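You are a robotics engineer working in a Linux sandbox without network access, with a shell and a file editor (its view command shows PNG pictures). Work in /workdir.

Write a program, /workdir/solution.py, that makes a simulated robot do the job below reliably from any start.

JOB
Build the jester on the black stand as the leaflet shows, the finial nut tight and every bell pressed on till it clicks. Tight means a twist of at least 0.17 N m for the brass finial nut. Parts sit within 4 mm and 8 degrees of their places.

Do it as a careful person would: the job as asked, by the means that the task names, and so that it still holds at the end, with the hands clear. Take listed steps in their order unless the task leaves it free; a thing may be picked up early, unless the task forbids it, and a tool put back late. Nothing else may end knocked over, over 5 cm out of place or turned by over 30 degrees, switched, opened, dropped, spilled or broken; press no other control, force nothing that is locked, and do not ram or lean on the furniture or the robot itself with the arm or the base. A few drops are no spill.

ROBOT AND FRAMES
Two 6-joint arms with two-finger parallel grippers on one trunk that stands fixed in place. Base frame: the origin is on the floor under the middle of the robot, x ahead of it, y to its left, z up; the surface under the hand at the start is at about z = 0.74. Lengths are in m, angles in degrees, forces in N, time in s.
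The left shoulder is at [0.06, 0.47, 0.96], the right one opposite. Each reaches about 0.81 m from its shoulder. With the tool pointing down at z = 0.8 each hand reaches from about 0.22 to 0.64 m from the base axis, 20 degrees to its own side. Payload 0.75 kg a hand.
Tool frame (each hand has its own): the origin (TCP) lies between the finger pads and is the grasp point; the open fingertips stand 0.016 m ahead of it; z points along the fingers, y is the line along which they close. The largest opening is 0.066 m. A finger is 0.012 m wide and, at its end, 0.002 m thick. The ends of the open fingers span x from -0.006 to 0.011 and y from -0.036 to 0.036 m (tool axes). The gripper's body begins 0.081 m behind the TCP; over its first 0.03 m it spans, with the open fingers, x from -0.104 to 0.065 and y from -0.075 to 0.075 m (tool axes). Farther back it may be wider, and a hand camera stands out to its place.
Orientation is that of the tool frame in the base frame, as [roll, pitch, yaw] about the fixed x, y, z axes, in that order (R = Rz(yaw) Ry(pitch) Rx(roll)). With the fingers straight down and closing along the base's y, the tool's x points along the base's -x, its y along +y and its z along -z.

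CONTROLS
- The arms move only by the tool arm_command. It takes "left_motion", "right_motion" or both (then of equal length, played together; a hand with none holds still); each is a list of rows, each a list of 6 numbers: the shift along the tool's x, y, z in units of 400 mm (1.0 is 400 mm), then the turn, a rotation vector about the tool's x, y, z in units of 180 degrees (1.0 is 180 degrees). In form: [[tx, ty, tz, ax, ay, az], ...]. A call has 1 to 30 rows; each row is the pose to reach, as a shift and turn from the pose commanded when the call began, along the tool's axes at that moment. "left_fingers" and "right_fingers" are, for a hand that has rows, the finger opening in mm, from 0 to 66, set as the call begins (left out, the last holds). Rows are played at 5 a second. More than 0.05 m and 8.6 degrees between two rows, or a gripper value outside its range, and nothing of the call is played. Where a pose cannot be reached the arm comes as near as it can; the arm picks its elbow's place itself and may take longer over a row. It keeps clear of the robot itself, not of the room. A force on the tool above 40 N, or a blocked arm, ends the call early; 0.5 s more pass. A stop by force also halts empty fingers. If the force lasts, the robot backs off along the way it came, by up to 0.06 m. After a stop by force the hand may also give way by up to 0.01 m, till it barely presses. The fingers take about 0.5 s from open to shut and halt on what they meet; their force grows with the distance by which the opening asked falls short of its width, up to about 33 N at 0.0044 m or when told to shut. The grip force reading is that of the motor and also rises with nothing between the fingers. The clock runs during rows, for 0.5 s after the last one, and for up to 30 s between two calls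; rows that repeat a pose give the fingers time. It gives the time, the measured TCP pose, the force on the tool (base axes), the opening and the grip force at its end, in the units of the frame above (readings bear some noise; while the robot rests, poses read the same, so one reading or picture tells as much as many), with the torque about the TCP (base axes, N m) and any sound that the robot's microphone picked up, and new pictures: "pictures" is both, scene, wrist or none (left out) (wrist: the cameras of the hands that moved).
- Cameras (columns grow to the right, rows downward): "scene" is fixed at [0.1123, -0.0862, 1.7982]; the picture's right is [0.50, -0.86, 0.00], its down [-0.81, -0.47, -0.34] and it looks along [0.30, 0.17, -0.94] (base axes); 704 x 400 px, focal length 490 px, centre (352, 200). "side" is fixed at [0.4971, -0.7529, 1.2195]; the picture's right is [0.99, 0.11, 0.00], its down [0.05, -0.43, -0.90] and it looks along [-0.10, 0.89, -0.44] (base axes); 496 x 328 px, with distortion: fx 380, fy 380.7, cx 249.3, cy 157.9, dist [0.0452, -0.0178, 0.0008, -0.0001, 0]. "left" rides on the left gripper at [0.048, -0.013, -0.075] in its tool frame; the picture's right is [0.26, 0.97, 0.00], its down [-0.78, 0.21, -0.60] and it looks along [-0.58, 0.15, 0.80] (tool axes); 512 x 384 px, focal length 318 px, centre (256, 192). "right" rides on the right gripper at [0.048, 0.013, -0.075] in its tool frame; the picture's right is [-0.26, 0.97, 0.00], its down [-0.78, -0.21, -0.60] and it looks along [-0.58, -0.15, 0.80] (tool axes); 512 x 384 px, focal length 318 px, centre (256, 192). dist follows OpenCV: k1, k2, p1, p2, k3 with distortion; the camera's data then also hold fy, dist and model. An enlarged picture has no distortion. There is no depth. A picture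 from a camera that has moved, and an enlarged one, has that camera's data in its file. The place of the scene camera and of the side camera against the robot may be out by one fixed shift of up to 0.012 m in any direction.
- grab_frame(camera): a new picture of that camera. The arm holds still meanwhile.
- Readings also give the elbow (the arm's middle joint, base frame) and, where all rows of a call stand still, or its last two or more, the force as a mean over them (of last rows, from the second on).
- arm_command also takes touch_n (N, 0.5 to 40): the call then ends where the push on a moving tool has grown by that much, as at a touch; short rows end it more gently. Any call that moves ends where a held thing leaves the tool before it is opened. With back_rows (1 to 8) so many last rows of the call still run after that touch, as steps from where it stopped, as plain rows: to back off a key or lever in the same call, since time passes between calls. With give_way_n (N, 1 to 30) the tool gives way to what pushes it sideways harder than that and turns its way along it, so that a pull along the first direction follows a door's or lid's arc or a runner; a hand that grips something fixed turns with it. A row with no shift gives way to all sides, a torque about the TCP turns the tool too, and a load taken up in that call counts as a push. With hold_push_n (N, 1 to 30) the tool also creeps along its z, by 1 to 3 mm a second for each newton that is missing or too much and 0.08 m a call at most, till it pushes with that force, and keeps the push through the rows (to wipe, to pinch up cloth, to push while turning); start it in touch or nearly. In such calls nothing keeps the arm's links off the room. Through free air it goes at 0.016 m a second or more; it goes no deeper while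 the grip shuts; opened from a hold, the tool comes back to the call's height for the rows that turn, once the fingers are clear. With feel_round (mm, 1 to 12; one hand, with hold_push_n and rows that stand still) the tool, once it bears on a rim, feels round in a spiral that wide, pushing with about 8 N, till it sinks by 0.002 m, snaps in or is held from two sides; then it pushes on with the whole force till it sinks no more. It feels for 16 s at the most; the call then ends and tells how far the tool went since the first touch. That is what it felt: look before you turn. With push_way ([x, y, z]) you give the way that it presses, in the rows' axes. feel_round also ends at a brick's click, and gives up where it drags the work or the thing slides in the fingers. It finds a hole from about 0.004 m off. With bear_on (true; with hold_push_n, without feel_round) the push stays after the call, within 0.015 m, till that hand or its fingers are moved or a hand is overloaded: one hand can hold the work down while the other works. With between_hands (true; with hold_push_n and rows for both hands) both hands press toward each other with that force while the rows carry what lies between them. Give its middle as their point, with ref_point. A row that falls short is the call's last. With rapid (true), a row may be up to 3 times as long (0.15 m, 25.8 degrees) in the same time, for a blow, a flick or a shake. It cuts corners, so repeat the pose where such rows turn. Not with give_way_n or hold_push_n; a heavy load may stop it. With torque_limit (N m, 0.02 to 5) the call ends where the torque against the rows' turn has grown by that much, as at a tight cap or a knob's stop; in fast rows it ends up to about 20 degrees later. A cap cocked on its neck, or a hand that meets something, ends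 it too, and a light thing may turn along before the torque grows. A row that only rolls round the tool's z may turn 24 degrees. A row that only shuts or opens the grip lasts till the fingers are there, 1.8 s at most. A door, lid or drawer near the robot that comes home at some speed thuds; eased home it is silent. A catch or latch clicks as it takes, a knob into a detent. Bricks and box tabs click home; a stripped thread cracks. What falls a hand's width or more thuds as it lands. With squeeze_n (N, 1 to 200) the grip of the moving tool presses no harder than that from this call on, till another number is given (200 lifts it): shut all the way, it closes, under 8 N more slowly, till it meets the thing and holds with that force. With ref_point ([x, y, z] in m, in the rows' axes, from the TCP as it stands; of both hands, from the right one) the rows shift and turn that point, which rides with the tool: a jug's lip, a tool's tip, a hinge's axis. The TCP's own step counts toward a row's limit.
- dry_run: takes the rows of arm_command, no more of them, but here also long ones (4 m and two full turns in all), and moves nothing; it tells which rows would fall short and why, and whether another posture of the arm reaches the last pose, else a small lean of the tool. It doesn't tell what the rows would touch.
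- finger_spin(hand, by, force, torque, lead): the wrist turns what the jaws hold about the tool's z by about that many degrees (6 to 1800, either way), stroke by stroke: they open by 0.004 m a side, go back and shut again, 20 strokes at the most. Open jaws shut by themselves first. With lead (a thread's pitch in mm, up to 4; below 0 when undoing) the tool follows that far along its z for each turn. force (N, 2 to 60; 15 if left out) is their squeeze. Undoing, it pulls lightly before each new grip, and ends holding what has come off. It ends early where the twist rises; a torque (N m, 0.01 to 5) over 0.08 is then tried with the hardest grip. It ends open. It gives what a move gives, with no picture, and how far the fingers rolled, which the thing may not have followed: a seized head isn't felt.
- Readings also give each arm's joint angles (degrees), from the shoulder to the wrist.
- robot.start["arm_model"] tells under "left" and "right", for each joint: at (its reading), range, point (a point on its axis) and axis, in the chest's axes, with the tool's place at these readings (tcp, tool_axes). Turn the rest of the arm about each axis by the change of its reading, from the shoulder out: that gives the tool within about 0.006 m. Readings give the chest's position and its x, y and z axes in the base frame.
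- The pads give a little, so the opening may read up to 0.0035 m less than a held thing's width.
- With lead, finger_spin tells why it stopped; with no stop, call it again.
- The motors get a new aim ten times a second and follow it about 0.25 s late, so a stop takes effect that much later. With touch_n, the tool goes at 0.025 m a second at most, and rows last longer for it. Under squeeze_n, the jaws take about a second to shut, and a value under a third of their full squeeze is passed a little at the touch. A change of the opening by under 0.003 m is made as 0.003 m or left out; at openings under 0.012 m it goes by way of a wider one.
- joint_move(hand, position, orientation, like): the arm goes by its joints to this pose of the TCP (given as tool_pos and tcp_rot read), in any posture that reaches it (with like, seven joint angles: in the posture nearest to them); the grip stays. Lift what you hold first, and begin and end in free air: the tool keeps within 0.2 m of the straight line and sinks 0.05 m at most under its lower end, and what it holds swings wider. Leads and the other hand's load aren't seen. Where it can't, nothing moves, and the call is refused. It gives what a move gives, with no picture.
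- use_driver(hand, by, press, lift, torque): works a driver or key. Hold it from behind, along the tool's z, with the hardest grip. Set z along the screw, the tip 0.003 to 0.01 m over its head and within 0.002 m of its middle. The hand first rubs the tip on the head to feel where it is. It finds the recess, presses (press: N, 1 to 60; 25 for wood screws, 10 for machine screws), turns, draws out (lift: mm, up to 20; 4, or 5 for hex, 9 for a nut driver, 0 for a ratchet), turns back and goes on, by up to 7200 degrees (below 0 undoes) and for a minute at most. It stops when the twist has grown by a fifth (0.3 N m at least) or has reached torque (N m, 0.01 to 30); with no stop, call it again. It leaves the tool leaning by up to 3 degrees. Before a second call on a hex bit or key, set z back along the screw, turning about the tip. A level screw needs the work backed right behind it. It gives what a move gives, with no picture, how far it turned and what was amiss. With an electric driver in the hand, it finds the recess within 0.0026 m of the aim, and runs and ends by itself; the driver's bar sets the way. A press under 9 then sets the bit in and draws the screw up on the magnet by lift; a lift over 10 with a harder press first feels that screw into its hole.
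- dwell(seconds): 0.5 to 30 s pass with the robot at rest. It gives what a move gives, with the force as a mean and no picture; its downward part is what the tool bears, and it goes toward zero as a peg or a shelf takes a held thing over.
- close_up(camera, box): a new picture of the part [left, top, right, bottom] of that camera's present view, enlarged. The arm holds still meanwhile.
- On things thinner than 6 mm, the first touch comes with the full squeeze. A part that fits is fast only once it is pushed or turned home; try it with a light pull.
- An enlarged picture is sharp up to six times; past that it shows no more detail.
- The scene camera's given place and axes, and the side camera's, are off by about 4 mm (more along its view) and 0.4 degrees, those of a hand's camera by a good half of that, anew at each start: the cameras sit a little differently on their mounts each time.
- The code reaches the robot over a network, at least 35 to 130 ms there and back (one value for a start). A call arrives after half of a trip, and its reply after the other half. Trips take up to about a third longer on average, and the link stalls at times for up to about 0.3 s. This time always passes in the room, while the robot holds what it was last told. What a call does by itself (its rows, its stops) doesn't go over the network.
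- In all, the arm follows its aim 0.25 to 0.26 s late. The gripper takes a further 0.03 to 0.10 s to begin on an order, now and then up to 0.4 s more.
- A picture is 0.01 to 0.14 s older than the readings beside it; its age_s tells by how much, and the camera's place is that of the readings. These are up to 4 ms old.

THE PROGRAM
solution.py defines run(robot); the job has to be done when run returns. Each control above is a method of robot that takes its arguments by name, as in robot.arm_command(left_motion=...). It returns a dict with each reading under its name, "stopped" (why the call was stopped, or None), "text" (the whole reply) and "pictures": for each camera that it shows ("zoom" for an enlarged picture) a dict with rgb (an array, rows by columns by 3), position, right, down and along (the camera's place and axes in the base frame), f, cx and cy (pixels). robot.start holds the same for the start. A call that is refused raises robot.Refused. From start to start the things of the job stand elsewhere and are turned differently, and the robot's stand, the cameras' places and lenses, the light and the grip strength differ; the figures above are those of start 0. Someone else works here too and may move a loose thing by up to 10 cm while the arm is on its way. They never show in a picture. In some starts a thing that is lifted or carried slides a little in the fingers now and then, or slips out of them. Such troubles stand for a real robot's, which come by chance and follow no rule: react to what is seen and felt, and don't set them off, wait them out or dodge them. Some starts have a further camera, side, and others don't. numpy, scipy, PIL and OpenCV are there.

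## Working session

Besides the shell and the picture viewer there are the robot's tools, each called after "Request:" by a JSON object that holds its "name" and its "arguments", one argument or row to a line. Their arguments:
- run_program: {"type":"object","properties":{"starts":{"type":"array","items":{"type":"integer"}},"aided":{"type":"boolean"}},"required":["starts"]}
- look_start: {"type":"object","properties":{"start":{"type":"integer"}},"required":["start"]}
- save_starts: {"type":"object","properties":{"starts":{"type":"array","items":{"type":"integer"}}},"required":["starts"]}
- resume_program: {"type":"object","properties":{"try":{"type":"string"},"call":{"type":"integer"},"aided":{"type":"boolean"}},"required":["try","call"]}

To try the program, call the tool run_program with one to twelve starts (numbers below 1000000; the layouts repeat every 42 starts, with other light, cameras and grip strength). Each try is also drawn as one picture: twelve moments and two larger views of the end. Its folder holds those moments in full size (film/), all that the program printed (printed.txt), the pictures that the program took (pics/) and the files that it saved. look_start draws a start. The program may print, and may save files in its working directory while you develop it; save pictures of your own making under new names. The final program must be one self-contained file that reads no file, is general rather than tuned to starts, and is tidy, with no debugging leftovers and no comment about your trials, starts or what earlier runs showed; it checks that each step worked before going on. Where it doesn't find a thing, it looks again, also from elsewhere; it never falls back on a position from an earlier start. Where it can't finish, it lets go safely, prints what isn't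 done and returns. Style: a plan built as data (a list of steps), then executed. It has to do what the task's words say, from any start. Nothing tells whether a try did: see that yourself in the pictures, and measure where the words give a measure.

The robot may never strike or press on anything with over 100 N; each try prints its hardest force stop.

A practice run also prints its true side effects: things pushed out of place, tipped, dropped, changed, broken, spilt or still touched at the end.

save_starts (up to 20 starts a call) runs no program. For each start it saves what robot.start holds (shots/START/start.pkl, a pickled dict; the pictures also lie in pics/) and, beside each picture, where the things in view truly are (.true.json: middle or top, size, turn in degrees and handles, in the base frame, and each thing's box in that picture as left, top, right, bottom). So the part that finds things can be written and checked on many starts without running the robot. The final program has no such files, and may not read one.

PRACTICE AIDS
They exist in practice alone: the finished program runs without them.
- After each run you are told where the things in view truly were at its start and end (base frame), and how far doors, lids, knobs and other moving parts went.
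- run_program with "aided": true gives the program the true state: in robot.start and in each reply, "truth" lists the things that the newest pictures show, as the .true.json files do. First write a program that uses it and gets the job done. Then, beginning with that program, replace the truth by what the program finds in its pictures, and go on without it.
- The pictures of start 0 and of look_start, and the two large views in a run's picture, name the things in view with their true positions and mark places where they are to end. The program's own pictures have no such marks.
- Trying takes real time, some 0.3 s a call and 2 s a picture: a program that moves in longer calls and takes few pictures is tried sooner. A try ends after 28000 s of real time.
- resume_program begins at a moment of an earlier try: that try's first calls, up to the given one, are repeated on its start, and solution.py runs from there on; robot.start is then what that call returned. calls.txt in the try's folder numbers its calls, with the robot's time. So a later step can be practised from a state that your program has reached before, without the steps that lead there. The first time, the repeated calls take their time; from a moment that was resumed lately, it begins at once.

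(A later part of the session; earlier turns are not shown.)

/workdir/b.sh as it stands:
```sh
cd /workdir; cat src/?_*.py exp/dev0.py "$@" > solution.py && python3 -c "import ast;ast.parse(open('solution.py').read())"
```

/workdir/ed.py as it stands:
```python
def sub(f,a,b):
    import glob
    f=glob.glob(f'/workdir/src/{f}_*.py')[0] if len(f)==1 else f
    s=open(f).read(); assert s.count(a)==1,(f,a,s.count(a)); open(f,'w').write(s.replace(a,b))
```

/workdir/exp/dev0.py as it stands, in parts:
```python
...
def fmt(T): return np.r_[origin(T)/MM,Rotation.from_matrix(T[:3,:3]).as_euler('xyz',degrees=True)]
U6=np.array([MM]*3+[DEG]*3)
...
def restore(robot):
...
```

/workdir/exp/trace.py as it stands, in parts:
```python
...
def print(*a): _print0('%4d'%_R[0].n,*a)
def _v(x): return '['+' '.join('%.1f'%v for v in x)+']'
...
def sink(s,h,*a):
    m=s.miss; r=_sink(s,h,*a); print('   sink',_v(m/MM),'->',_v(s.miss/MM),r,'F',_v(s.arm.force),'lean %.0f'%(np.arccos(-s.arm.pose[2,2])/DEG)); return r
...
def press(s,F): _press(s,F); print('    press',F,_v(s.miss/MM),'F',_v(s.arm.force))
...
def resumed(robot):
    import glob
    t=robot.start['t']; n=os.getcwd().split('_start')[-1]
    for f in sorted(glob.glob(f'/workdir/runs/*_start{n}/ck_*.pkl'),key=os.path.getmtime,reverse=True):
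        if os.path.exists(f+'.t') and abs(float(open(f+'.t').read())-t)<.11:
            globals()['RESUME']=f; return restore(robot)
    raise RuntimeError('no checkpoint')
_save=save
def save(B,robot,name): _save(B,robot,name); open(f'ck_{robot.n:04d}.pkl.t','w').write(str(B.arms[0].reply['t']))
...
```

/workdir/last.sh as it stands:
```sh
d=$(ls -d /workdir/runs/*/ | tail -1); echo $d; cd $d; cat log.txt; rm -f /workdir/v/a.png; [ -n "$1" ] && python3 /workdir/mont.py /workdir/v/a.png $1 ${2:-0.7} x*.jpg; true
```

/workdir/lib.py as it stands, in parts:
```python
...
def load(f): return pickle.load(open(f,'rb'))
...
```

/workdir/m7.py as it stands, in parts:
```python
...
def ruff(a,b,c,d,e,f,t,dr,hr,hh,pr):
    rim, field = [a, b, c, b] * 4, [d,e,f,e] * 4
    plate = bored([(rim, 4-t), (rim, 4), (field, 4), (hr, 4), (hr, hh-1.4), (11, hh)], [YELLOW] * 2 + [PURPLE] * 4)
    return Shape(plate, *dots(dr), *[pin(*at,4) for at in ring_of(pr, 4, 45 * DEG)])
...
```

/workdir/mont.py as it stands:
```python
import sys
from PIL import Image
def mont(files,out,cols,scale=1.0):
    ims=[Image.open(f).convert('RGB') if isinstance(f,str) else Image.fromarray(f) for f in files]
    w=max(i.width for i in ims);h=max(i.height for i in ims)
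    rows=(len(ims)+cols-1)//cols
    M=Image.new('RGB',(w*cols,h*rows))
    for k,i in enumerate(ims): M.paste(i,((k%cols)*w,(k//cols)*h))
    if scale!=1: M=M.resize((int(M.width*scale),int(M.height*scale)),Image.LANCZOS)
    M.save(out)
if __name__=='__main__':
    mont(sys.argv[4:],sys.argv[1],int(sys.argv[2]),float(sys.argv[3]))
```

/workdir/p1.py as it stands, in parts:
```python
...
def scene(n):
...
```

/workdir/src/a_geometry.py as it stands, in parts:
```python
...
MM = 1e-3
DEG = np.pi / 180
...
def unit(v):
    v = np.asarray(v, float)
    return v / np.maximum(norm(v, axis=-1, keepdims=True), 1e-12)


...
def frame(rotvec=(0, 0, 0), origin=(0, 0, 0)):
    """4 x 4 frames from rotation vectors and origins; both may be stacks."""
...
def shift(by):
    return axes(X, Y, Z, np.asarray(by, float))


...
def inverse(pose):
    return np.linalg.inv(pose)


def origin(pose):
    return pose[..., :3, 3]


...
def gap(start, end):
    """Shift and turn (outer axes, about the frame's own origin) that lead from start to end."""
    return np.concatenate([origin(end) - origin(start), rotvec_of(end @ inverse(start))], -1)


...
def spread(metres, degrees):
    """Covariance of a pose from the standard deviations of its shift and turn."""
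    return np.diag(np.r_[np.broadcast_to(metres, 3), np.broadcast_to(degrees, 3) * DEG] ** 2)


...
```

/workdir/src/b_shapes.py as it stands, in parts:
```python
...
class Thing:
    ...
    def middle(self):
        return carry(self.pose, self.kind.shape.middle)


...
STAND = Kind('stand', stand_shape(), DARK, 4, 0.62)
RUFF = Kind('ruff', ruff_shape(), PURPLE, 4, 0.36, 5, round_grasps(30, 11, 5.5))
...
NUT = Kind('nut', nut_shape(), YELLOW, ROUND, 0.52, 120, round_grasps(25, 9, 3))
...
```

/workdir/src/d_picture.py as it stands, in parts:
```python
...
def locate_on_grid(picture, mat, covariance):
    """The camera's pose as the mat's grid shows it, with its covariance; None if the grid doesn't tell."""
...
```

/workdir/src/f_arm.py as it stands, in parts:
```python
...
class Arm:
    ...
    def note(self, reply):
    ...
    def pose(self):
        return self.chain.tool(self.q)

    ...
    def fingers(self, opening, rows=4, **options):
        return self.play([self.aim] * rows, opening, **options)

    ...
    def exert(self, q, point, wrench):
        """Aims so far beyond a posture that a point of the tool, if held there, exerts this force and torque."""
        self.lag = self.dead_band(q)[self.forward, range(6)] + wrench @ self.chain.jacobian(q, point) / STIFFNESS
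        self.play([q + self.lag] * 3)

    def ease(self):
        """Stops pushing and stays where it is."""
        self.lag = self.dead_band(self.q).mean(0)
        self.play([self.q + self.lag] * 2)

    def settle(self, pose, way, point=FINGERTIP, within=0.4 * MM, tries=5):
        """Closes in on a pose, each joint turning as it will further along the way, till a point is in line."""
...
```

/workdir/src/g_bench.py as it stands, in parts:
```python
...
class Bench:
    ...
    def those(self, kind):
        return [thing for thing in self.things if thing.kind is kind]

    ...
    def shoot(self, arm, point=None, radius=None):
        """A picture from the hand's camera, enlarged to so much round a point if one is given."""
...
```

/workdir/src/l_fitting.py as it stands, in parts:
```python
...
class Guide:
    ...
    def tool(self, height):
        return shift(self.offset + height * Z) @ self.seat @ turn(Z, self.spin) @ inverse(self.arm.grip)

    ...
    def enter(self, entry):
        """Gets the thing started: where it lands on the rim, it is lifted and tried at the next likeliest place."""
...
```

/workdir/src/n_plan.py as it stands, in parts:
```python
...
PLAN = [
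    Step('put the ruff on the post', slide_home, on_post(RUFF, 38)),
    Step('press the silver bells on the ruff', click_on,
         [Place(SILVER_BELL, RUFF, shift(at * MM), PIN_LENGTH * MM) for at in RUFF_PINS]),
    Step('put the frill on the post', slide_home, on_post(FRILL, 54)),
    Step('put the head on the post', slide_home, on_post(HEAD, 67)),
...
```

```bash
cd /workdir; python3 -c "
import json,glob
f=glob.glob('shots/7/pics/*scene.true.json')[0]
d=json.load(open(f))
for t in (d if isinstance(d,list) else d['things'])[:30]: print(t)
" | cut -c1-330; sed -n '325,345p' runs/019_start7/calls.txt | cut -c1-260; cat exp/e16.py
```

```text
{'name': 'black jester stand', 'centre': [0.456, 0.098, 0.827], 'size': [0.14, 0.14, 0.156], 'yaw': -46.0, 'tilt': 0, 'foot_top_z': [0.749, 0.905], 'box': [297, 180, 359, 217]}
{'name': 'purple ruff', 'centre': [0.506, 0.313, 0.757], 'size': [0.114, 0.114, 0.016], 'yaw': -46.0, 'tilt': 0, 'foot_top_z': [0.749, 0.765], 'box': [296, 143, 349, 159]}
{'name': 'yellow frill', 'centre': [0.426, 0.488, 0.755], 'size': [0.088, 0.088, 0.013], 'yaw': -81.0, 'tilt': 0, 'foot_top_z': [0.749, 0.762], 'box': [265, 116, 294, 131]}
{'name': 'masked jester head', 'centre': [0.359, 0.325, 0.777], 'size': [0.056, 0.056, 0.056], 'yaw': -46.0, 'tilt': 0, 'foot_top_z': [0.749, 0.805], 'box': [254, 133, 277, 159]}
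{'name': 'harlequin crown', 'centre': [0.368, 0.234, 0.76], 'size': [0.06, 0.06, 0.022], 'yaw': -71.0, 'tilt': 0, 'foot_top_z': [0.749, 0.771], 'box': [265, 160, 290, 181]}
{'name': 'red horn', 'centre': [0.522, -0.068, 0.796], 'size': [0.053, 0.017, 0.083], 'yaw': -1.0, 'tilt': 1, 'foot_top_z': [0.754, 0.838], 'box': [370, 203, 398, 235]}
{'name': 'green horn', 'centre': [0.576, -0.039, 0.756], 'size': [0.053, 0.017, 0.083], 'yaw': -52.0, 'tilt': 90, 'foot_top_z': [0.746, 0.767], 'box': [392, 207, 406, 237]}
{'name': 'red horn', 'centre': [0.592, 0.028, 0.753], 'size': [0.053, 0.017, 0.083], 'yaw': 68.0, 'tilt': 80, 'foot_top_z': [0.726, 0.78], 'box': [377, 197, 413, 210]}
{'name': 'green horn', 'centre': [0.573, -0.163, 0.756], 'size': [0.053, 0.017, 0.083], 'yaw': -48.0, 'tilt': 90, 'foot_top_z': [0.746, 0.767], 'box': [415, 243, 433, 280]}
{'name': 'brass finial nut', 'centre': [0.332, 0.491, 0.762], 'size': [0.025, 0.025, 0.027], 'yaw': 100.0, 'tilt': 0, 'foot_top_z': [0.749, 0.776], 'box': [242, 120, 251, 130]}
{'name': 'silver bell', 'centre': [0.496, -0.357, 0.749], 'size': [0.019, 0.019, 0.022], 'yaw': 91.0, 'tilt': 71, 'foot_top_z': [0.736, 0.763], 'box': [429, 351, 443, 366]}
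{'name': 'gold bell', 'centre': [0.416, -0.217, 0.759], 'size': [0.017, 0.017, 0.02], 'yaw': -69.0, 'tilt': 0, 'foot_top_z': [0.749, 0.769], 'box': [353, 296, 363, 308]}
{'name': 'silver bell', 'centre': [0.308, -0.072, 0.76], 'size': [0.019, 0.019, 0.022], 'yaw': 3.0, 'tilt': 0, 'foot_top_z': [0.749, 0.771], 'box': [274, 254, 285, 266]}
{'name': 'gold bell', 'centre': [0.337, -0.023, 0.759], 'size': [0.017, 0.017, 0.02], 'yaw': -89.0, 'tilt': 0, 'foot_top_z': [0.749, 0.769], 'box': [285, 236, 294, 246]}
{'name': 'silver bell', 'centre': [0.298, -0.153, 0.76], 'size': [0.019, 0.019, 0.022], 'yaw': 83.0, 'tilt': 0, 'foot_top_z': [0.749, 0.771], 'box': [278, 285, 289, 298]}
{'name': 'gold bell', 'centre': [0.313, 0.063, 0.759], 'size': [0.017, 0.017, 0.02], 'yaw': 103.0, 'tilt': 0, 'foot_top_z': [0.749, 0.769], 'box': [265, 213, 273, 223]}
325 638.0 s close_up
326 641.4 s arm_command
327 643.9 s arm_command
328 646.5 s arm_command
329 649.0 s arm_command
330 651.6 s arm_command
331 653.6 s arm_command
332 654.7 s arm_command
333 655.9 s arm_command
334 657.0 s arm_command
335 658.2 s arm_command
336 659.4 s arm_command
337 660.5 s arm_command
338 661.7 s arm_command
339 662.9 s arm_command
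340 664.0 s arm_command
341 665.0 s arm_command
342 665.8 s joint_move
343 666.9 s arm_command
344 669.5 s arm_command
345 675.6 s arm_command
def slim(p): p.blurs={}; q=Picture.__new__(Picture); q.__dict__=dict(p.__dict__); q.rgb=None; return q
def run(robot):
    robot=Spy(robot); B=Bench(robot); t0=time.time(); survey(B); print('survey',time.time()-t0,len(B.things),[fmt(inverse(a.chain.mount)@a.chain.lens) for a in B.arms])
    B.arms[0].fingers(None,1); save(B,robot,'survey'); out=[]
    for t in sorted(B.things[2:],key=lambda t:-t.middle[1]):
        a=B.nearest_arm(t.middle); t0=time.time(); n=len(a.sightings)
        try:
            w,c=B.views(a,t,45,carry(t.pose,.145*Z),.022) if t.kind is STAND else B.views(a,t)
            out.append((B.things.index(t),a.gain,[slim(p) for p in w+c])); print(t.kind.name,a.side,len(a.sightings)-n,'%.0f'%(time.time()-t0))
        except Setback as e: print(t.kind.name,e)
    for a in B.arms: print(a.chain.calibrate(a.sightings))
    a.fingers(None,1); save((B,out),robot,'views')
```

```bash
cd /workdir; cat > exp/e17.py <<'EOF'
def tr(B,names,cam='side',near=None):
    r=B.robot.grab_frame(camera=cam)
    for t in r['truth']:
        if any(n in t['name'] for n in names) and norm(np.array(t['centre'][:2])-B.those(STAND)[0].middle[:2])<.09: print('      T',t['name'],t['centre'],'yaw',t['yaw'],'tilt',t['tilt'],t['foot_top_z'])
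    return r
def click_exp(guide,entry):
    B,a=guide.bench,guide.arm
    a.heard=''; guide.enter(entry); ruff=B.those(RUFF)[0]
    for force in (0,6,10,14,18,22,25,28,31,34):
        if force: guide.press(force)
        p=B.shoot(a); s=locate_on_grid(p,B.mat,spread(3*MM,.6))
        if s: print('      flex',_v(gap(a.pose,s[0]@inverse(a.chain.lens))/U6),'sd',_v(np.sqrt(np.diag(s[1]))/U6),'q',_v(a.q/DEG),'aim-q',(a.aim-a.q)/DEG)
        tr(B,['bell','ruff','stand'],a.side)
        if 'snap' in a.heard: break
    raise Halt
def nut_exp(guide,entry):
    B,a=guide.bench,guide.arm
    a.settle(guide.tool(entry+2.5*MM),-Z,guide.point)
    guide.sink(entry-8*MM,3*MM,(4,))
    tr(B,['nut','crown','stand'],a.side); a.ease()
    a.fingers(None,1); save(B,B.robot,'nuton')
    for k in range(6):
        r=B.robot.finger_spin(hand=a.side,by=360 if k==0 else 1000,force=8,lead=1.0); print(r['text']); a.note(r); print(fmt(a.pose))
        tr(B,['nut','crown','stand'],a.side)
    raise Halt
PLAN[1].fasten=click_exp; PLAN[5].fasten=nut_exp
_g=NUT.grasps; NUT.grasps=_g[_g.frame[:,2,2]<-.9999]; NUT.grasps.frame=NUT.grasps.frame@shift([3.3*MM,0,0])
EOF
sh b.sh exp/trace.py exp/e17.py
```

```text
(no output)
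```

Request:
{"name": "resume_program", "arguments": {
  "try": "019_start7",
  "call": 412,
  "aided": true
}}

```text
start 7: the program ran to its end; ended at 909 s after 72 calls; force stops 0; side effects: js silver0 is still touched; picture: runs/020_start7/film.png
truly, at the start (base frame, m): black jester stand middle [0.456, 0.098, 0.827], turned -46.0 degrees; purple ruff middle [0.506, 0.313, 0.757], turned -46.0 degrees; yellow frill middle [0.426, 0.488, 0.755], turned -81.0 degrees; masked jester head middle [0.359, 0.325, 0.777], turned -46.0 degrees; harlequin crown middle [0.368, 0.234, 0.76], turned -71.0 degrees; red horn middle [0.522, -0.068, 0.796], turned -1.0 degrees; green horn middle [0.576, -0.039, 0.756], turned -52.0 degrees; red horn middle [0.592, 0.028, 0.753], turned 68.0 degrees; green horn middle [0.573, -0.163, 0.756], turned -48.0 degrees; brass finial nut middle [0.332, 0.491, 0.762], turned 100.0 degrees; silver bell middle [0.496, -0.357, 0.749], turned 91.0 degrees; gold bell middle [0.416, -0.217, 0.759], turned -69.0 degrees; silver bell middle [0.308, -0.072, 0.76], turned 3.0 degrees; gold bell middle [0.337, -0.023, 0.759], turned -89.0 degrees; silver bell middle [0.298, -0.153, 0.76], turned 83.0 degrees; gold bell middle [0.313, 0.063, 0.759], turned 103.0 degrees
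truly, at the end (base frame, m): black jester stand middle [0.454, 0.099, 0.827], turned -46.0 degrees; purple ruff middle [0.454, 0.099, 0.798], turned -137.0 degrees; yellow frill middle [0.426, 0.488, 0.755], turned -81.0 degrees; masked jester head middle [0.359, 0.325, 0.777], turned -46.0 degrees; harlequin crown middle [0.368, 0.234, 0.76], turned -71.0 degrees; red horn middle [0.522, -0.068, 0.796], turned -1.0 degrees; green horn middle [0.576, -0.039, 0.756], turned -52.0 degrees; red horn middle [0.592, 0.029, 0.752], turned 67.0 degrees; green horn middle [0.573, -0.163, 0.756], turned -48.0 degrees; brass finial nut middle [0.332, 0.491, 0.762], turned 100.0 degrees; silver bell middle [0.396, 0.102, 0.796], turned 134.0 degrees; gold bell middle [0.416, -0.217, 0.759], turned -69.0 degrees; silver bell middle [0.455, 0.156, 0.805], turned 30.0 degrees; gold bell middle [0.337, -0.023, 0.759], turned -89.0 degrees; silver bell middle [0.51, 0.098, 0.814], turned 70.0 degrees; gold bell middle [0.313, 0.063, 0.759], turned 103.0 degrees
```

```bash
cd /workdir; sh last.sh | grep -v "0.455, 0.15\|0.45[0-9], 0.04" | cut -c1-200
```

```text
/workdir/runs/020_start7/
 412 Done: put the ruff on the post
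 412 FIT silver bell t 808 real 498
 422    inspect silver bell 0.45 [385.4 -80.6 761.1] moved 4.6 tilt 0 #0
 432    sight_host ruff 0.26 [-0.4 0.0 0.1 0.0 -0.1 -0.2] #1
 432    sight_host ruff 0.39 [0.1 -0.2 -0.0 -0.0 0.0 0.0] #2
 432   take left silver bell cost 0.2 w 19/29 lean 23 tilt 0 [-0.4 -0.2 11.1]
 437    close_on silver bell 0.41 [-0.1 -0.1 -0.0 0.2 -0.1 0.0] #3
 443    shut w 17.3 [-1.0 -0.0 0.3]
 446    grip 0.43 [-0.0 -0.3 0.2 0.2 1.2 -0.1] w 17.3 #4
 449    grip 0.44 [0.0 -0.0 -0.0 -0.1 -0.1 0.1] w 17.3 #5
 455    sink [0.2 -0.3 7.0] -> [-0.5 -0.8 1.4] True F [3.0 -1.6 3.8] lean 24
 456       flex [0.1 -0.0 0.0 -0.1 -0.0 0.0] sd [0.1 0.1 0.1 0.0 0.1 0.0] q [-50.3 29.3 100.9 16.8 30.3 -32.9] aim-q [-0.11 -0.07 -0.16 -0.21  0.01  0.01]
 457       T black jester stand [0.455, 0.099, 0.827] yaw -45.0 tilt 0 [0.749, 0.905]
 457       T purple ruff [0.455, 0.099, 0.795] yaw -135.0 tilt 0 [0.787, 0.803]
 457       T silver bell [0.397, 0.099, 0.803] yaw 136.0 tilt 2 [0.792, 0.814]
 457       T silver bell [0.454, 0.156, 0.802] yaw 32.0 tilt 0 [0.791, 0.813]
 457       T silver bell [0.512, 0.099, 0.802] yaw 72.0 tilt 0 [0.791, 0.813]
 458     press 6 [-0.5 -0.4 0.3] F [3.2 -2.0 7.2]
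 459       flex [-0.0 -0.3 -0.2 -0.1 0.0 -0.0] sd [0.1 0.1 0.1 0.0 0.0 0.0] q [-50.3 29.4 100.9 16.9 30.4 -33.2] aim-q [-0.07  0.4   0.27 -0.43  0.4   0.37]
 460       T black jester stand [0.455, 0.099, 0.827] yaw -45.0 tilt 0 [0.749, 0.905]
 460       T purple ruff [0.455, 0.099, 0.795] yaw -135.0 tilt 1 [0.785, 0.806]
 460       T silver bell [0.397, 0.099, 0.802] yaw 136.0 tilt 2 [0.791, 0.813]
 460       T silver bell [0.511, 0.099, 0.804] yaw 72.0 tilt 1 [0.793, 0.815]
 461     press 10 [-0.3 0.5 -0.7] F [4.6 -5.6 11.4]
 462       flex [0.1 -0.1 -0.1 -0.0 0.1 0.0] sd [0.1 0.1 0.1 0.0 0.0 0.0] q [-50.3 29.5 101.1 17.3 30.3 -33.3] aim-q [-0.05  0.89  0.46 -0.86  0.65  0.42]
 463       T black jester stand [0.455, 0.099, 0.827] yaw -45.0 tilt 0 [0.749, 0.905]
 463       T purple ruff [0.455, 0.099, 0.796] yaw -136.0 tilt 3 [0.784, 0.808]
 463       T silver bell [0.397, 0.1, 0.801] yaw 136.0 tilt 2 [0.79, 0.812]
 463       T silver bell [0.511, 0.098, 0.806] yaw 71.0 tilt 3 [0.795, 0.817]
 464     press 14 [-0.7 1.5 -2.2] F [7.0 -6.1 13.2]
 465       flex [-0.1 -0.1 -0.4 -0.1 0.1 -0.0] sd [0.1 0.1 0.1 0.0 0.1 0.0] q [-50.3 29.6 101.1 17.4 30.3 -33.5] aim-q [-0.1   1.38  0.75 -0.92  0.69  0.52]
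 466       T black jester stand [0.455, 0.099, 0.827] yaw -45.0 tilt 0 [0.749, 0.905]
 466       T purple ruff [0.455, 0.099, 0.797] yaw -136.0 tilt 5 [0.782, 0.812]
 466       T silver bell [0.397, 0.101, 0.8] yaw 135.0 tilt 5 [0.788, 0.812]
 466       T silver bell [0.456, 0.156, 0.803] yaw 30.0 tilt 5 [0.791, 0.815]
 466       T silver bell [0.511, 0.098, 0.808] yaw 70.0 tilt 5 [0.797, 0.82]
 467     press 18 [-1.0 2.0 -3.5] F [5.0 -4.2 18.1]
 468       flex [0.1 -0.2 -0.2 -0.1 0.1 -0.0] sd [0.1 0.1 0.1 0.0 0.0 0.0] q [-50.2 29.7 101.3 17.1 30.1 -33.3] aim-q [-0.17  1.93  0.91 -0.6   0.88  0.26]
 469       T black jester stand [0.455, 0.099, 0.827] yaw -45.0 tilt 0 [0.749, 0.905]
 469       T purple ruff [0.455, 0.099, 0.797] yaw -137.0 tilt 6 [0.781, 0.814]
 469       T silver bell [0.397, 0.102, 0.799] yaw 135.0 tilt 7 [0.786, 0.811]
 469       T silver bell [0.456, 0.156, 0.804] yaw 30.0 tilt 6 [0.792, 0.816]
 469       T silver bell [0.511, 0.097, 0.81] yaw 70.0 tilt 6 [0.798, 0.822]
 470     press 22 [-1.4 2.7 -4.8] F [6.8 -6.9 21.0]
 471       flex [-0.2 -0.3 -0.3 -0.0 0.1 0.0] sd [0.1 0.1 0.1 0.0 0.0 0.0] q [-50.2 29.8 101.3 17.0 30.1 -33.3] aim-q [-0.2   2.41  1.23 -0.47  0.89  0.05]
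 472       T black jester stand [0.455, 0.099, 0.827] yaw -45.0 tilt 0 [0.749, 0.905]
 472       T purple ruff [0.455, 0.099, 0.797] yaw -137.0 tilt 7 [0.78, 0.815]
 472       T silver bell [0.396, 0.102, 0.798] yaw 135.0 tilt 11 [0.785, 0.811]
 472       T silver bell [0.456, 0.156, 0.804] yaw 30.0 tilt 7 [0.792, 0.817]
 472       T silver bell [0.511, 0.097, 0.811] yaw 70.0 tilt 7 [0.799, 0.823]
 473     press 25 [-1.7 2.8 -5.9] F [8.8 -9.3 22.9]
 474       flex [-0.1 -0.6 -0.5 -0.1 0.1 -0.0] sd [0.1 0.1 0.1 0.0 0.0 0.0] q [-50.2 29.8 101.4 17.3 30.1 -33.6] aim-q [-0.17  2.91  1.33 -0.65  0.94  0.29]
 475       T black jester stand [0.455, 0.099, 0.827] yaw -45.0 tilt 0 [0.749, 0.905]
 475       T purple ruff [0.455, 0.099, 0.798] yaw -137.0 tilt 8 [0.779, 0.817]
 475       T silver bell [0.396, 0.102, 0.797] yaw 135.0 tilt 13 [0.784, 0.81]
 475       T silver bell [0.456, 0.156, 0.804] yaw 30.0 tilt 8 [0.792, 0.817]
 475       T silver bell [0.51, 0.097, 0.812] yaw 70.0 tilt 8 [0.8, 0.825]
 476     press 28 [-2.2 3.5 -7.1] F [6.6 -5.2 24.2]
 477       flex [-0.1 -0.6 -0.3 -0.1 0.1 -0.0] sd [0.1 0.1 0.1 0.0 0.0 0.0] q [-50.2 30.0 101.6 17.6 29.7 -34.0] aim-q [-0.14  3.22  1.37 -0.95  1.31  0.6 ]
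 478       T black jester stand [0.455, 0.099, 0.827] yaw -45.0 tilt 0 [0.749, 0.905]
 478       T purple ruff [0.455, 0.099, 0.798] yaw -137.0 tilt 8 [0.778, 0.817]
 478       T silver bell [0.396, 0.102, 0.797] yaw 135.0 tilt 13 [0.784, 0.81]
 478       T silver bell [0.456, 0.156, 0.804] yaw 30.0 tilt 8 [0.792, 0.817]
 478       T silver bell [0.51, 0.097, 0.813] yaw 70.0 tilt 8 [0.801, 0.825]
 479     press 31 [-3.2 3.8 -9.0] F [9.4 -8.8 26.3]
 480       flex [0.0 -0.5 -0.4 -0.0 0.2 -0.0] sd [0.1 0.1 0.1 0.0 0.0 0.0] q [-50.2 30.1 101.8 17.6 29.4 -34.0] aim-q [-0.13  3.64  1.41 -0.85  1.54  0.47]
 481       T black jester stand [0.454, 0.099, 0.827] yaw -46.0 tilt 0 [0.749, 0.905]
 481       T purple ruff [0.455, 0.099, 0.798] yaw -137.0 tilt 9 [0.778, 0.818]
 481       T silver bell [0.396, 0.102, 0.797] yaw 134.0 tilt 14 [0.783, 0.81]
 481       T silver bell [0.51, 0.097, 0.814] yaw 70.0 tilt 9 [0.801, 0.826]
 482     press 34 [-3.4 4.1 -10.4] F [5.7 -4.7 28.8]
 483       flex [-0.2 -0.6 -0.3 -0.0 0.1 -0.0] sd [0.1 0.1 0.1 0.0 0.0 0.0] q [-50.3 30.3 101.8 17.6 29.5 -33.9] aim-q [-0.1   4.03  1.69 -0.8   1.39  0.21]
 484       T black jester stand [0.454, 0.099, 0.827] yaw -46.0 tilt 0 [0.749, 0.905]
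 484       T purple ruff [0.454, 0.099, 0.798] yaw -137.0 tilt 9 [0.778, 0.819]
 484       T silver bell [0.396, 0.102, 0.796] yaw 134.0 tilt 15 [0.783, 0.81]
 484       T silver bell [0.51, 0.098, 0.814] yaw 70.0 tilt 9 [0.801, 0.826]
 484 END real 597
```

Request:
{"name": "resume_program", "arguments": {
  "try": "019_start7",
  "call": 765,
  "aided": true
}}

```text
start 7: the program crashed; ended at 1432 s after 0 calls; force stops 0; side effects: none; picture: runs/021_start7/film.png
truly, at the start (base frame, m): black jester stand middle [0.456, 0.098, 0.827], turned -46.0 degrees; purple ruff middle [0.506, 0.313, 0.757], turned -46.0 degrees; yellow frill middle [0.426, 0.488, 0.755], turned -81.0 degrees; masked jester head middle [0.359, 0.325, 0.777], turned -46.0 degrees; harlequin crown middle [0.368, 0.234, 0.76], turned -71.0 degrees; red horn middle [0.522, -0.068, 0.796], turned -1.0 degrees; green horn middle [0.576, -0.039, 0.756], turned -52.0 degrees; red horn middle [0.592, 0.028, 0.753], turned 68.0 degrees; green horn middle [0.573, -0.163, 0.756], turned -48.0 degrees; brass finial nut middle [0.332, 0.491, 0.762], turned 100.0 degrees; silver bell middle [0.496, -0.357, 0.749], turned 91.0 degrees; gold bell middle [0.416, -0.217, 0.759], turned -69.0 degrees; silver bell middle [0.308, -0.072, 0.76], turned 3.0 degrees; gold bell middle [0.337, -0.023, 0.759], turned -89.0 degrees; silver bell middle [0.298, -0.153, 0.76], turned 83.0 degrees; gold bell middle [0.313, 0.063, 0.759], turned 103.0 degrees
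truly, at the end (base frame, m): black jester stand middle [0.453, 0.102, 0.827], turned -45.0 degrees; purple ruff middle [0.453, 0.102, 0.795], turned -134.0 degrees; yellow frill middle [0.453, 0.102, 0.809], turned 135.0 degrees; masked jester head middle [0.453, 0.102, 0.844], turned -44.0 degrees; harlequin crown middle [0.453, 0.092, 0.907], turned -151.0 degrees; red horn middle [0.522, -0.068, 0.796], turned -1.0 degrees; green horn middle [0.576, -0.039, 0.756], turned -52.0 degrees; red horn middle [0.592, 0.029, 0.752], turned 67.0 degrees; green horn middle [0.573, -0.163, 0.756], turned -48.0 degrees; brass finial nut middle [0.332, 0.491, 0.762], turned 100.0 degrees; silver bell middle [0.396, 0.101, 0.802], turned 151.0 degrees; gold bell middle [0.416, -0.217, 0.759], turned -69.0 degrees; silver bell middle [0.452, 0.159, 0.802], turned 33.0 degrees; gold bell middle [0.337, -0.023, 0.759], turned -89.0 degrees; silver bell middle [0.51, 0.102, 0.802], turned 73.0 degrees; gold bell middle [0.313, 0.063, 0.759], turned 103.0 degrees
Traceback (most recent call last):
  File "solution.py", line 2132, in run
    B=resumed(robot); Bench.__init__=lambda s,r: s.__dict__.update(B.__dict__)
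  File "solution.py", line 2126, in resumed
    raise RuntimeError('no checkpoint')
RuntimeError: no checkpoint
```

```bash
cd /workdir; sh last.sh | grep -v "^right_\|^chest\|elbow" | cut -c1-300
```

```text
/workdir/runs/021_start7/
```

```bash
cd /workdir; python3 - <<'EOF'
from ed import sub
sub('exp/trace.py',"""    for f in sorted(glob.glob(f'/workdir/runs/*_start{n}/ck_*.pkl'),key=os.path.getmtime,reverse=True):
        if os.path.exists(f+'.t') and abs(float(open(f+'.t').read())-t)<.11:
            globals()['RESUME']=f; return restore(robot)
    raise RuntimeError('no checkpoint')""","""    dt,f=min((abs(float(open(f).read())-t),f[:-2]) for f in glob.glob(f'/workdir/runs/*_start{n}/ck_*.pkl.t'))
    print('RESUME',f,dt); assert dt<3
    globals()['RESUME']=f; return restore(robot)""")
sub('exp/e17.py',"""    for force in (0,6,10,14,18,22,25,28,31,34):
        if force: guide.press(force)
        p=B.shoot(a); s=locate_on_grid(p,B.mat,spread(3*MM,.6))
        if s: print('      flex',_v(gap(a.pose,s[0]@inverse(a.chain.lens))/U6),'sd',_v(np.sqrt(np.diag(s[1]))/U6),'q',_v(a.q/DEG),'aim-q',(a.aim-a.q)/DEG)
        tr(B,['bell','ruff','stand'],a.side)
        if 'snap' in a.heard: break
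""","""    out=unit((origin(guide.seat)-origin(ruff.pose))*[1,1,0]); side=np.cross(Z,out); print(out,a.pose[:3,1])
    for force in (6,10,14,18,22,25,28):
        for lat in ([0*Z,out,-out,0*Z,side,-side] if force>12 else [0*Z]):
            a.exert(a.q,guide.point,np.r_[-force*Z+5*lat,0,0,0])
            r=B.robot.grab_frame(camera=a.side)
            T=[t for t in r['truth'] if 'ruff' in t['name']]+[t for t in r['truth'] if 'bell' in t['name'] and norm(t['centre']-a.held.middle)<.015]
            print(force,_v(lat),_v(guide.miss/MM),_v(a.force),[(t['centre'],t['yaw'],t['tilt']) for t in T])
            if 'snap' in a.heard: raise Halt
""")
EOF
sh b.sh exp/trace.py exp/e17.py; python3 mont.py v/a.png 3 0.9 $(ls runs/020_start7/pics/*left.png | tail -20 | sed -n '1p;11p;19p')
```

```text
(no output)
```

View /workdir/v/a.png

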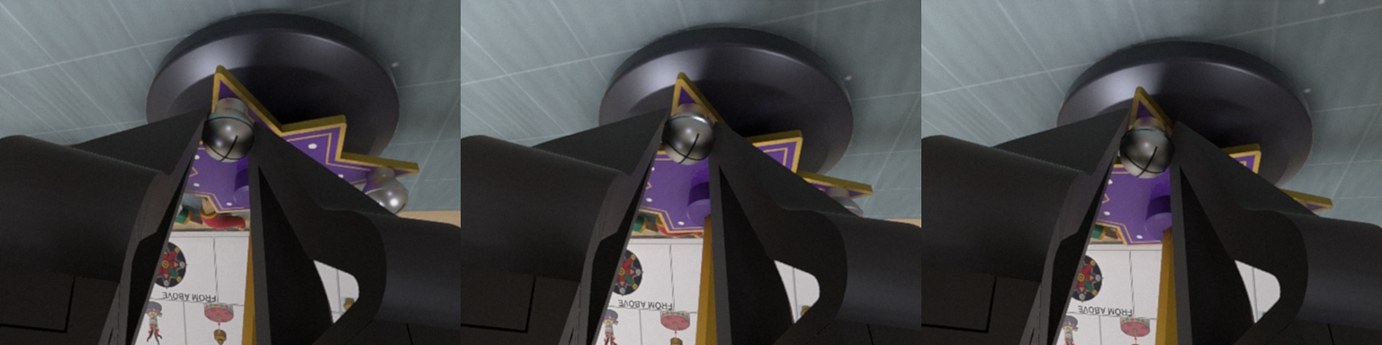

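Request:
{"name": "resume_program", "arguments": {
  "try": "019_start7",
  "call": 412,
  "aided": true
}}

```text
start 7: the program ran to its end; ended at 913 s after 68 calls; force stops 0; side effects: js silver0 is still touched; picture: runs/022_start7/film.png
truly, at the start (base frame, m): black jester stand middle [0.456, 0.098, 0.827], turned -46.0 degrees; purple ruff middle [0.506, 0.313, 0.757], turned -46.0 degrees; yellow frill middle [0.426, 0.488, 0.755], turned -81.0 degrees; masked jester head middle [0.359, 0.325, 0.777], turned -46.0 degrees; harlequin crown middle [0.368, 0.234, 0.76], turned -71.0 degrees; red horn middle [0.522, -0.068, 0.796], turned -1.0 degrees; green horn middle [0.576, -0.039, 0.756], turned -52.0 degrees; red horn middle [0.592, 0.028, 0.753], turned 68.0 degrees; green horn middle [0.573, -0.163, 0.756], turned -48.0 degrees; brass finial nut middle [0.332, 0.491, 0.762], turned 100.0 degrees; silver bell middle [0.496, -0.357, 0.749], turned 91.0 degrees; gold bell middle [0.416, -0.217, 0.759], turned -69.0 degrees; silver bell middle [0.308, -0.072, 0.76], turned 3.0 degrees; gold bell middle [0.337, -0.023, 0.759], turned -89.0 degrees; silver bell middle [0.298, -0.153, 0.76], turned 83.0 degrees; gold bell middle [0.313, 0.063, 0.759], turned 103.0 degrees
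truly, at the end (base frame, m): black jester stand middle [0.455, 0.099, 0.827], turned -45.0 degrees; purple ruff middle [0.455, 0.099, 0.798], turned -135.0 degrees; yellow frill middle [0.426, 0.488, 0.755], turned -81.0 degrees; masked jester head middle [0.359, 0.325, 0.777], turned -46.0 degrees; harlequin crown middle [0.368, 0.234, 0.76], turned -71.0 degrees; red horn middle [0.522, -0.068, 0.796], turned -1.0 degrees; green horn middle [0.576, -0.039, 0.756], turned -52.0 degrees; red horn middle [0.592, 0.029, 0.752], turned 67.0 degrees; green horn middle [0.573, -0.163, 0.756], turned -48.0 degrees; brass finial nut middle [0.332, 0.491, 0.762], turned 100.0 degrees; silver bell middle [0.397, 0.1, 0.797], turned 145.0 degrees; gold bell middle [0.416, -0.217, 0.759], turned -69.0 degrees; silver bell middle [0.454, 0.156, 0.805], turned 32.0 degrees; gold bell middle [0.337, -0.023, 0.759], turned -89.0 degrees; silver bell middle [0.51, 0.099, 0.813], turned 72.0 degrees; gold bell middle [0.313, 0.063, 0.759], turned 103.0 degrees
```

```bash
cd /workdir; sh last.sh | cut -c1-200
```

```text
/workdir/runs/022_start7/
   0 RESUME /workdir/runs/019_start7/ck_0412.pkl 0.0
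 412 Done: put the ruff on the post
 412 FIT silver bell t 808 real 0
 422    inspect silver bell 0.45 [385.2 -80.4 761.1] moved 4.4 tilt 0 #0
 432    sight_host ruff 0.26 [-0.4 -0.0 0.1 0.0 -0.1 -0.2] #1
 432    sight_host ruff 0.39 [0.1 -0.2 -0.0 -0.0 -0.0 -0.0] #2
 432   take left silver bell cost 0.2 w 19/29 lean 23 tilt 0 [-0.4 -0.2 11.1]
 437    close_on silver bell 0.41 [-0.1 -0.3 -0.0 0.2 -0.1 -0.0] #3
 445    shut w 17.3 [0.9 -0.0 -0.7]
 448    grip 0.42 [-1.1 -0.3 0.2 0.1 1.0 -0.3] w 17.3 #4
 451    grip 0.45 [0.0 -0.0 0.0 -0.0 0.1 0.0] w 17.3 #5
 454    sink [-0.0 -0.2 7.5] -> [0.0 -0.7 0.7] True F [2.4 -1.8 3.3] lean 24
 454 [-1.    0.01  0.  ] [0.27 0.96 0.01]
 456 6 [0.0 0.0 0.0] [0.2 -0.1 -0.5] [4.3 -4.5 9.3] [([0.455, 0.099, 0.796], -136.0, 3), ([0.397, 0.1, 0.801], 150.0, 2)]
 458 10 [0.0 0.0 0.0] [-0.2 0.6 -1.5] [4.3 -1.8 11.7] [([0.455, 0.099, 0.796], -136.0, 4), ([0.397, 0.1, 0.8], 150.0, 3)]
 460 14 [0.0 0.0 0.0] [-0.4 0.7 -3.0] [7.0 -5.9 15.4] [([0.455, 0.099, 0.797], -136.0, 6), ([0.397, 0.1, 0.799], 149.0, 6)]
 462 14 [-1.0 0.0 0.0] [-1.2 1.7 -3.9] [11.8 -7.0 17.3] [([0.455, 0.099, 0.797], -136.0, 7), ([0.397, 0.101, 0.798], 148.0, 9)]
 464 14 [1.0 -0.0 -0.0] [-0.4 1.4 -3.8] [-0.6 -4.1 15.0] [([0.455, 0.099, 0.797], -136.0, 7), ([0.397, 0.101, 0.798], 148.0, 10)]
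 466 14 [0.0 0.0 0.0] [-0.8 1.3 -4.1] [4.1 -4.4 15.4] [([0.455, 0.099, 0.798], -136.0, 8), ([0.397, 0.101, 0.798], 148.0, 10)]
 468 14 [-0.0 -1.0 0.0] [-1.0 0.0 -4.5] [5.6 -1.4 16.9] [([0.455, 0.099, 0.798], -135.0, 8), ([0.397, 0.099, 0.798], 148.0, 10)]
 470 14 [0.0 1.0 -0.0] [-0.9 1.8 -5.5] [7.8 -11.2 18.3] [([0.455, 0.099, 0.798], -136.0, 8), ([0.396, 0.101, 0.797], 147.0, 12)]
 472 18 [0.0 0.0 0.0] [-1.0 1.7 -5.9] [7.9 -8.9 22.1] [([0.455, 0.099, 0.798], -136.0, 9), ([0.396, 0.101, 0.797], 146.0, 14)]
 474 18 [-1.0 0.0 0.0] [-1.2 1.6 -6.1] [11.7 -8.6 19.7] [([0.455, 0.099, 0.798], -135.0, 9), ([0.396, 0.101, 0.797], 146.0, 14)]
 476 18 [1.0 -0.0 -0.0] [-1.0 1.4 -6.3] [2.0 -6.6 20.0] [([0.455, 0.099, 0.798], -135.0, 9), ([0.396, 0.101, 0.797], 146.0, 14)]
 478 18 [0.0 0.0 0.0] [-1.0 1.6 -6.2] [4.3 -4.5 21.2] [([0.455, 0.099, 0.798], -135.0, 9), ([0.396, 0.101, 0.797], 146.0, 14)]
 479    >> 479 heard: snap
 480 18 [-0.0 -1.0 0.0] [-0.6 0.3 -6.8] [8.2 -1.7 18.9] [([0.455, 0.099, 0.798], -135.0, 8), ([0.397, 0.1, 0.797], 145.0, 10)]
 480 END real 96
```

Request:
{"name": "resume_program", "arguments": {
  "try": "019_start7",
  "call": 706,
  "aided": true
}}

```text
start 7: the program ran to its end; ended at 1781 s after 116 calls; force stops 0; side effects: js cap is still touched; js finial is still touched; picture: runs/023_start7/film.png
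truly, at the start (base frame, m): black jester stand middle [0.456, 0.098, 0.827], turned -46.0 degrees; purple ruff middle [0.506, 0.313, 0.757], turned -46.0 degrees; yellow frill middle [0.426, 0.488, 0.755], turned -81.0 degrees; masked jester head middle [0.359, 0.325, 0.777], turned -46.0 degrees; harlequin crown middle [0.368, 0.234, 0.76], turned -71.0 degrees; red horn middle [0.522, -0.068, 0.796], turned -1.0 degrees; green horn middle [0.576, -0.039, 0.756], turned -52.0 degrees; red horn middle [0.592, 0.028, 0.753], turned 68.0 degrees; green horn middle [0.573, -0.163, 0.756], turned -48.0 degrees; brass finial nut middle [0.332, 0.491, 0.762], turned 100.0 degrees; silver bell middle [0.496, -0.357, 0.749], turned 91.0 degrees; gold bell middle [0.416, -0.217, 0.759], turned -69.0 degrees; silver bell middle [0.308, -0.072, 0.76], turned 3.0 degrees; gold bell middle [0.337, -0.023, 0.759], turned -89.0 degrees; silver bell middle [0.298, -0.153, 0.76], turned 83.0 degrees; gold bell middle [0.313, 0.063, 0.759], turned 103.0 degrees
truly, at the end (base frame, m): black jester stand middle [0.45, 0.102, 0.827], turned -47.0 degrees; purple ruff middle [0.45, 0.103, 0.795], turned -136.0 degrees; yellow frill middle [0.45, 0.102, 0.809], turned 133.0 degrees; masked jester head middle [0.45, 0.102, 0.844], turned -46.0 degrees; harlequin crown middle [0.45, 0.103, 0.883], turned -137.0 degrees; red horn middle [0.522, -0.068, 0.796], turned -1.0 degrees; green horn middle [0.576, -0.039, 0.756], turned -52.0 degrees; red horn middle [0.592, 0.029, 0.752], turned 67.0 degrees; green horn middle [0.573, -0.163, 0.756], turned -48.0 degrees; brass finial nut middle [0.45, 0.102, 0.911], turned -42.0 degrees; silver bell middle [0.393, 0.104, 0.802], turned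 150.0 degrees; gold bell middle [0.416, -0.217, 0.759], turned -69.0 degrees; silver bell middle [0.451, 0.16, 0.802], turned 31.0 degrees; gold bell middle [0.337, -0.023, 0.759], turned -89.0 degrees; silver bell middle [0.507, 0.101, 0.802], turned 71.0 degrees; gold bell middle [0.313, 0.063, 0.759], turned 103.0 degrees
```

```bash
cd /workdir; sh last.sh | grep -v "^right_\|^chest\|elbow" | cut -c1-300
```

```text
/workdir/runs/023_start7/
   0 RESUME /workdir/runs/019_start7/ck_0706.pkl 0.7000000000000455
 706 Done: put the ruff on the post
 706 Done: press the silver bells on the ruff
 706 Done: put the frill on the post
 706 Done: put the head on the post
 706 FIT crown t 1339 real 362
 714    inspect crown 0.37 [369.3 235.6 759.8] moved 1.0 tilt 0 #0
 722    sight_host stand 0.58 [-2.4 2.0 0.0 0.0 0.0 -0.0] #1
 722    sight_host stand 0.62 [-0.3 0.3 0.8 0.0 0.0 -0.0] #2
 722   take left crown cost 0.0 w 60/66 lean 0 tilt 0 [0.0 0.0 8.0]
 727    close_on crown 0.40 [0.2 0.0 0.1 -0.0 -0.2 0.0] #3
 735    shut w 58.3 [-0.6 -0.0 -1.9]
 738    grip 0.37 [-0.5 -0.4 0.1 0.3 0.2 -0.3] w 58.3 #4
 741    grip 0.32 [-0.0 -0.0 0.0 0.1 -0.1 0.0] w 58.3 #5
 750     press 6 [-0.8 0.3 8.9] F [-1.0 1.5 2.8]
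 750    sink [-0.2 -0.1 34.3] -> [-0.8 0.3 8.9] True F [-1.0 1.5 2.8] lean 1
 751    sink [-0.8 0.3 8.9] -> [-0.4 0.1 0.4] True F [-0.3 1.5 1.8] lean 1
 752     press 6 [-0.4 0.1 -0.5] F [-0.6 -0.5 6.9]
 753     press 12 [-0.4 0.2 -0.6] F [8.4 -7.6 20.2]
 764    is_seated crown 0.51 [-0.0 0.1 -0.4 0.1 -0.0 0.2] #6
 765 CHECKPOINT 765 crown
 765 Done: put the crown on the post
 765 FIT nut t 1432 real 433
 773    inspect nut 0.46 [332.6 492.1 763.0] moved 2.1 tilt 0 #7
 781    sight_host stand 0.47 [0.1 -0.4 0.0 0.0 0.0 -0.0] #8
 781    sight_host stand 0.27 [-0.2 0.3 0.1 0.0 0.0 -0.0] #9
 781   take left nut cost 0.0 w 25/35 lean 0 tilt 0 [-3.3 0.0 7.0]
 786    close_on nut 0.40 [-0.1 -0.1 -0.0 0.0 -0.1 -0.2] #10
 793    shut w 23.8 [-0.0 -0.0 0.2]
 796    grip 0.48 [-0.4 -0.3 0.2 -0.2 -0.1 0.6] w 23.8 #11
 799    grip 0.38 [0.2 -0.1 -0.2 0.1 0.4 0.1] w 23.8 #12
 807     press 4 [-0.1 -0.1 5.9] F [-2.6 0.9 10.9]
 807    sink [-0.0 0.7 11.6] -> [-0.1 -0.1 5.9] False F [-2.6 0.9 10.9] lean 0
 808       T black jester stand [0.451, 0.102, 0.827] yaw -45.0 tilt 0 [0.749, 0.905]
 808       T harlequin crown [0.452, 0.102, 0.883] yaw -135.0 tilt 0 [0.872, 0.894]
 808       T brass finial nut [0.451, 0.102, 0.913] yaw 55.0 tilt 0 [0.9, 0.927]
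 810 CHECKPOINT 810 nuton
 811 t: 1574.5
left_tool_pos: [0.4525, 0.1066, 0.92]
left_tcp_rot: [-178.8, 1.2, 17.5]
left_force: [-5.0, 5.1, -2.4]
left_mean force: [-6.14, 5.97, -2.66]
left_torque: [-0.09, -0.03, -0.02]
left_gripper_width: 0.0659
left_gripper_force: 0.0
left_joint angles: [42.6, 40.9, 0.0, 54.5, 0.4, 86.2, -119.9]
fingers rolled: 360.0
strokes: 6
 811 [452.74 104.29 919.84 179.64   0.05  17.72]
 812       T black jester stand [0.451, 0.102, 0.827] yaw -46.0 tilt 0 [0.749, 0.905]
 812       T harlequin crown [0.451, 0.102, 0.883] yaw -136.0 tilt 0 [0.872, 0.894]
 812       T brass finial nut [0.451, 0.102, 0.912] yaw 58.0 tilt 0 [0.899, 0.926]
 813    >> 813 stopped: the arm has no room for the strokes
 813 t: 1679.1
left_tool_pos: [0.4513, 0.1067, 0.9151]
left_tcp_rot: [-179.0, 1.5, -38.6]
left_force: [3.0, -1.4, 2.6]
left_mean force: [4.66, -3.27, 4.2]
left_torque: [-0.1, -0.08, 0.01]
left_gripper_width: 0.0241
left_gripper_force: 15.4
left_joint angles: [43.2, 40.8, 0.0, 55.6, -0.9, 85.1, -175.4]
fingers rolled: 391.0
strokes: 6
stopped: the arm has no room for the strokes
 813 [ 451.51  104.31  914.97 -178.94   -0.44  -38.41]
 814       T black jester stand [0.451, 0.102, 0.827] yaw -46.0 tilt 0 [0.749, 0.905]
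 814       T harlequin crown [0.451, 0.102, 0.883] yaw -136.0 tilt 0 [0.872, 0.894]
 814       T brass finial nut [0.451, 0.102, 0.911] yaw 13.0 tilt 0 [0.898, 0.925]
 815    >> 815 stopped: the arm has no room for the strokes
 815 t: 1706.9
left_tool_pos: [0.4505, 0.1066, 0.9146]
left_tcp_rot: [-177.9, 0.9, -19.5]
left_force: [8.7, -8.2, 5.3]
left_torque: [0.09, 0.12, 0.04]
left_gripper_width: 0.0248
left_gripper_force: 8.1
left_joint angles: [43.5, 40.8, 0.0, 55.7, -1.6, 85.1, -155.9]
fingers rolled: 13.0
strokes: 3
stopped: the arm has no room for the strokes
 815 [ 450.68  104.17  914.47 -178.49   -0.95  -19.34]
 816       T black jester stand [0.451, 0.102, 0.827] yaw -46.0 tilt 0 [0.749, 0.905]
 816       T harlequin crown [0.451, 0.102, 0.883] yaw -136.0 tilt 0 [0.872, 0.894]
 816       T brass finial nut [0.451, 0.102, 0.911] yaw 1.0 tilt 0 [0.898, 0.925]
 817 t: 1769.7
left_tool_pos: [0.451, 0.1063, 0.9099]
left_tcp_rot: [-177.2, 0.1, -11.6]
left_force: [-0.6, 0.7, 0.3]
left_mean force: [2.19, -1.07, 3.85]
left_torque: [-0.06, -0.17, -0.01]
left_gripper_width: 0.0659
left_gripper_force: 0.1
left_joint angles: [43.8, 41.0, 0.0, 56.3, -2.4, 84.2, -147.6]
fingers rolled: 45.0
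strokes: 3
 817 [ 451.16  103.83  909.79 -178.05   -1.65  -11.46]
 818       T black jester stand [0.45, 0.102, 0.827] yaw -46.0 tilt 0 [0.749, 0.905]
 818       T harlequin crown [0.45, 0.102, 0.883] yaw -136.0 tilt 0 [0.872, 0.894]
 818       T brass finial nut [0.45, 0.102, 0.911] yaw -41.0 tilt 0 [0.898, 0.925]
 819    >> 819 stopped: the jaws are shut, and hold nothing
 819 t: 1779.0
left_tool_pos: [0.4452, 0.0994, 0.9097]
left_tcp_rot: [-178.0, 0.3, -12.2]
left_force: [2.7, -7.3, 1.8]
left_mean force: [3.13, -7.38, 2.61]
left_torque: [-0.07, 0.15, 0.03]
left_gripper_width: 0.0414
left_gripper_force: 8.3
left_joint angles: [44.5, 41.0, 0.0, 56.4, -1.6, 84.0, -147.6]
fingers rolled: 0.0
strokes: 0
stopped: the jaws are shut, and hold nothing
 819 [ 445.34   96.87  909.61 -178.85   -1.45  -12.03]
 820       T black jester stand [0.45, 0.102, 0.827] yaw -47.0 tilt 0 [0.749, 0.905]
 820       T harlequin crown [0.45, 0.103, 0.883] yaw -137.0 tilt 0 [0.872, 0.894]
 820       T brass finial nut [0.45, 0.102, 0.911] yaw -41.0 tilt 0 [0.898, 0.925]
 821    >> 821 stopped: the jaws are shut, and hold nothing
 821 t: 1781.2
left_tool_pos: [0.4453, 0.0995, 0.9097]
left_tcp_rot: [-178.0, 0.3, -12.1]
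left_force: [-2.1, -3.4, 0.0]
left_mean force: [-1.81, -2.84, 0.23]
left_torque: [-0.23, 0.08, 0.03]
left_gripper_width: 0.0414
left_gripper_force: 9.6
left_joint angles: [44.5, 41.0, 0.0, 56.3, -1.6, 84.0, -147.5]
fingers rolled: 0.0
strokes: 0
stopped: the jaws are shut, and hold nothing
 821 [ 445.44   96.97  909.61 -178.85   -1.45  -11.93]
 822       T black jester stand [0.45, 0.102, 0.827] yaw -47.0 tilt 0 [0.749, 0.905]
 822       T harlequin crown [0.45, 0.103, 0.883] yaw -137.0 tilt 0 [0.872, 0.894]
 822       T brass finial nut [0.45, 0.102, 0.911] yaw -42.0 tilt 0 [0.898, 0.925]
 822 END real 805
```

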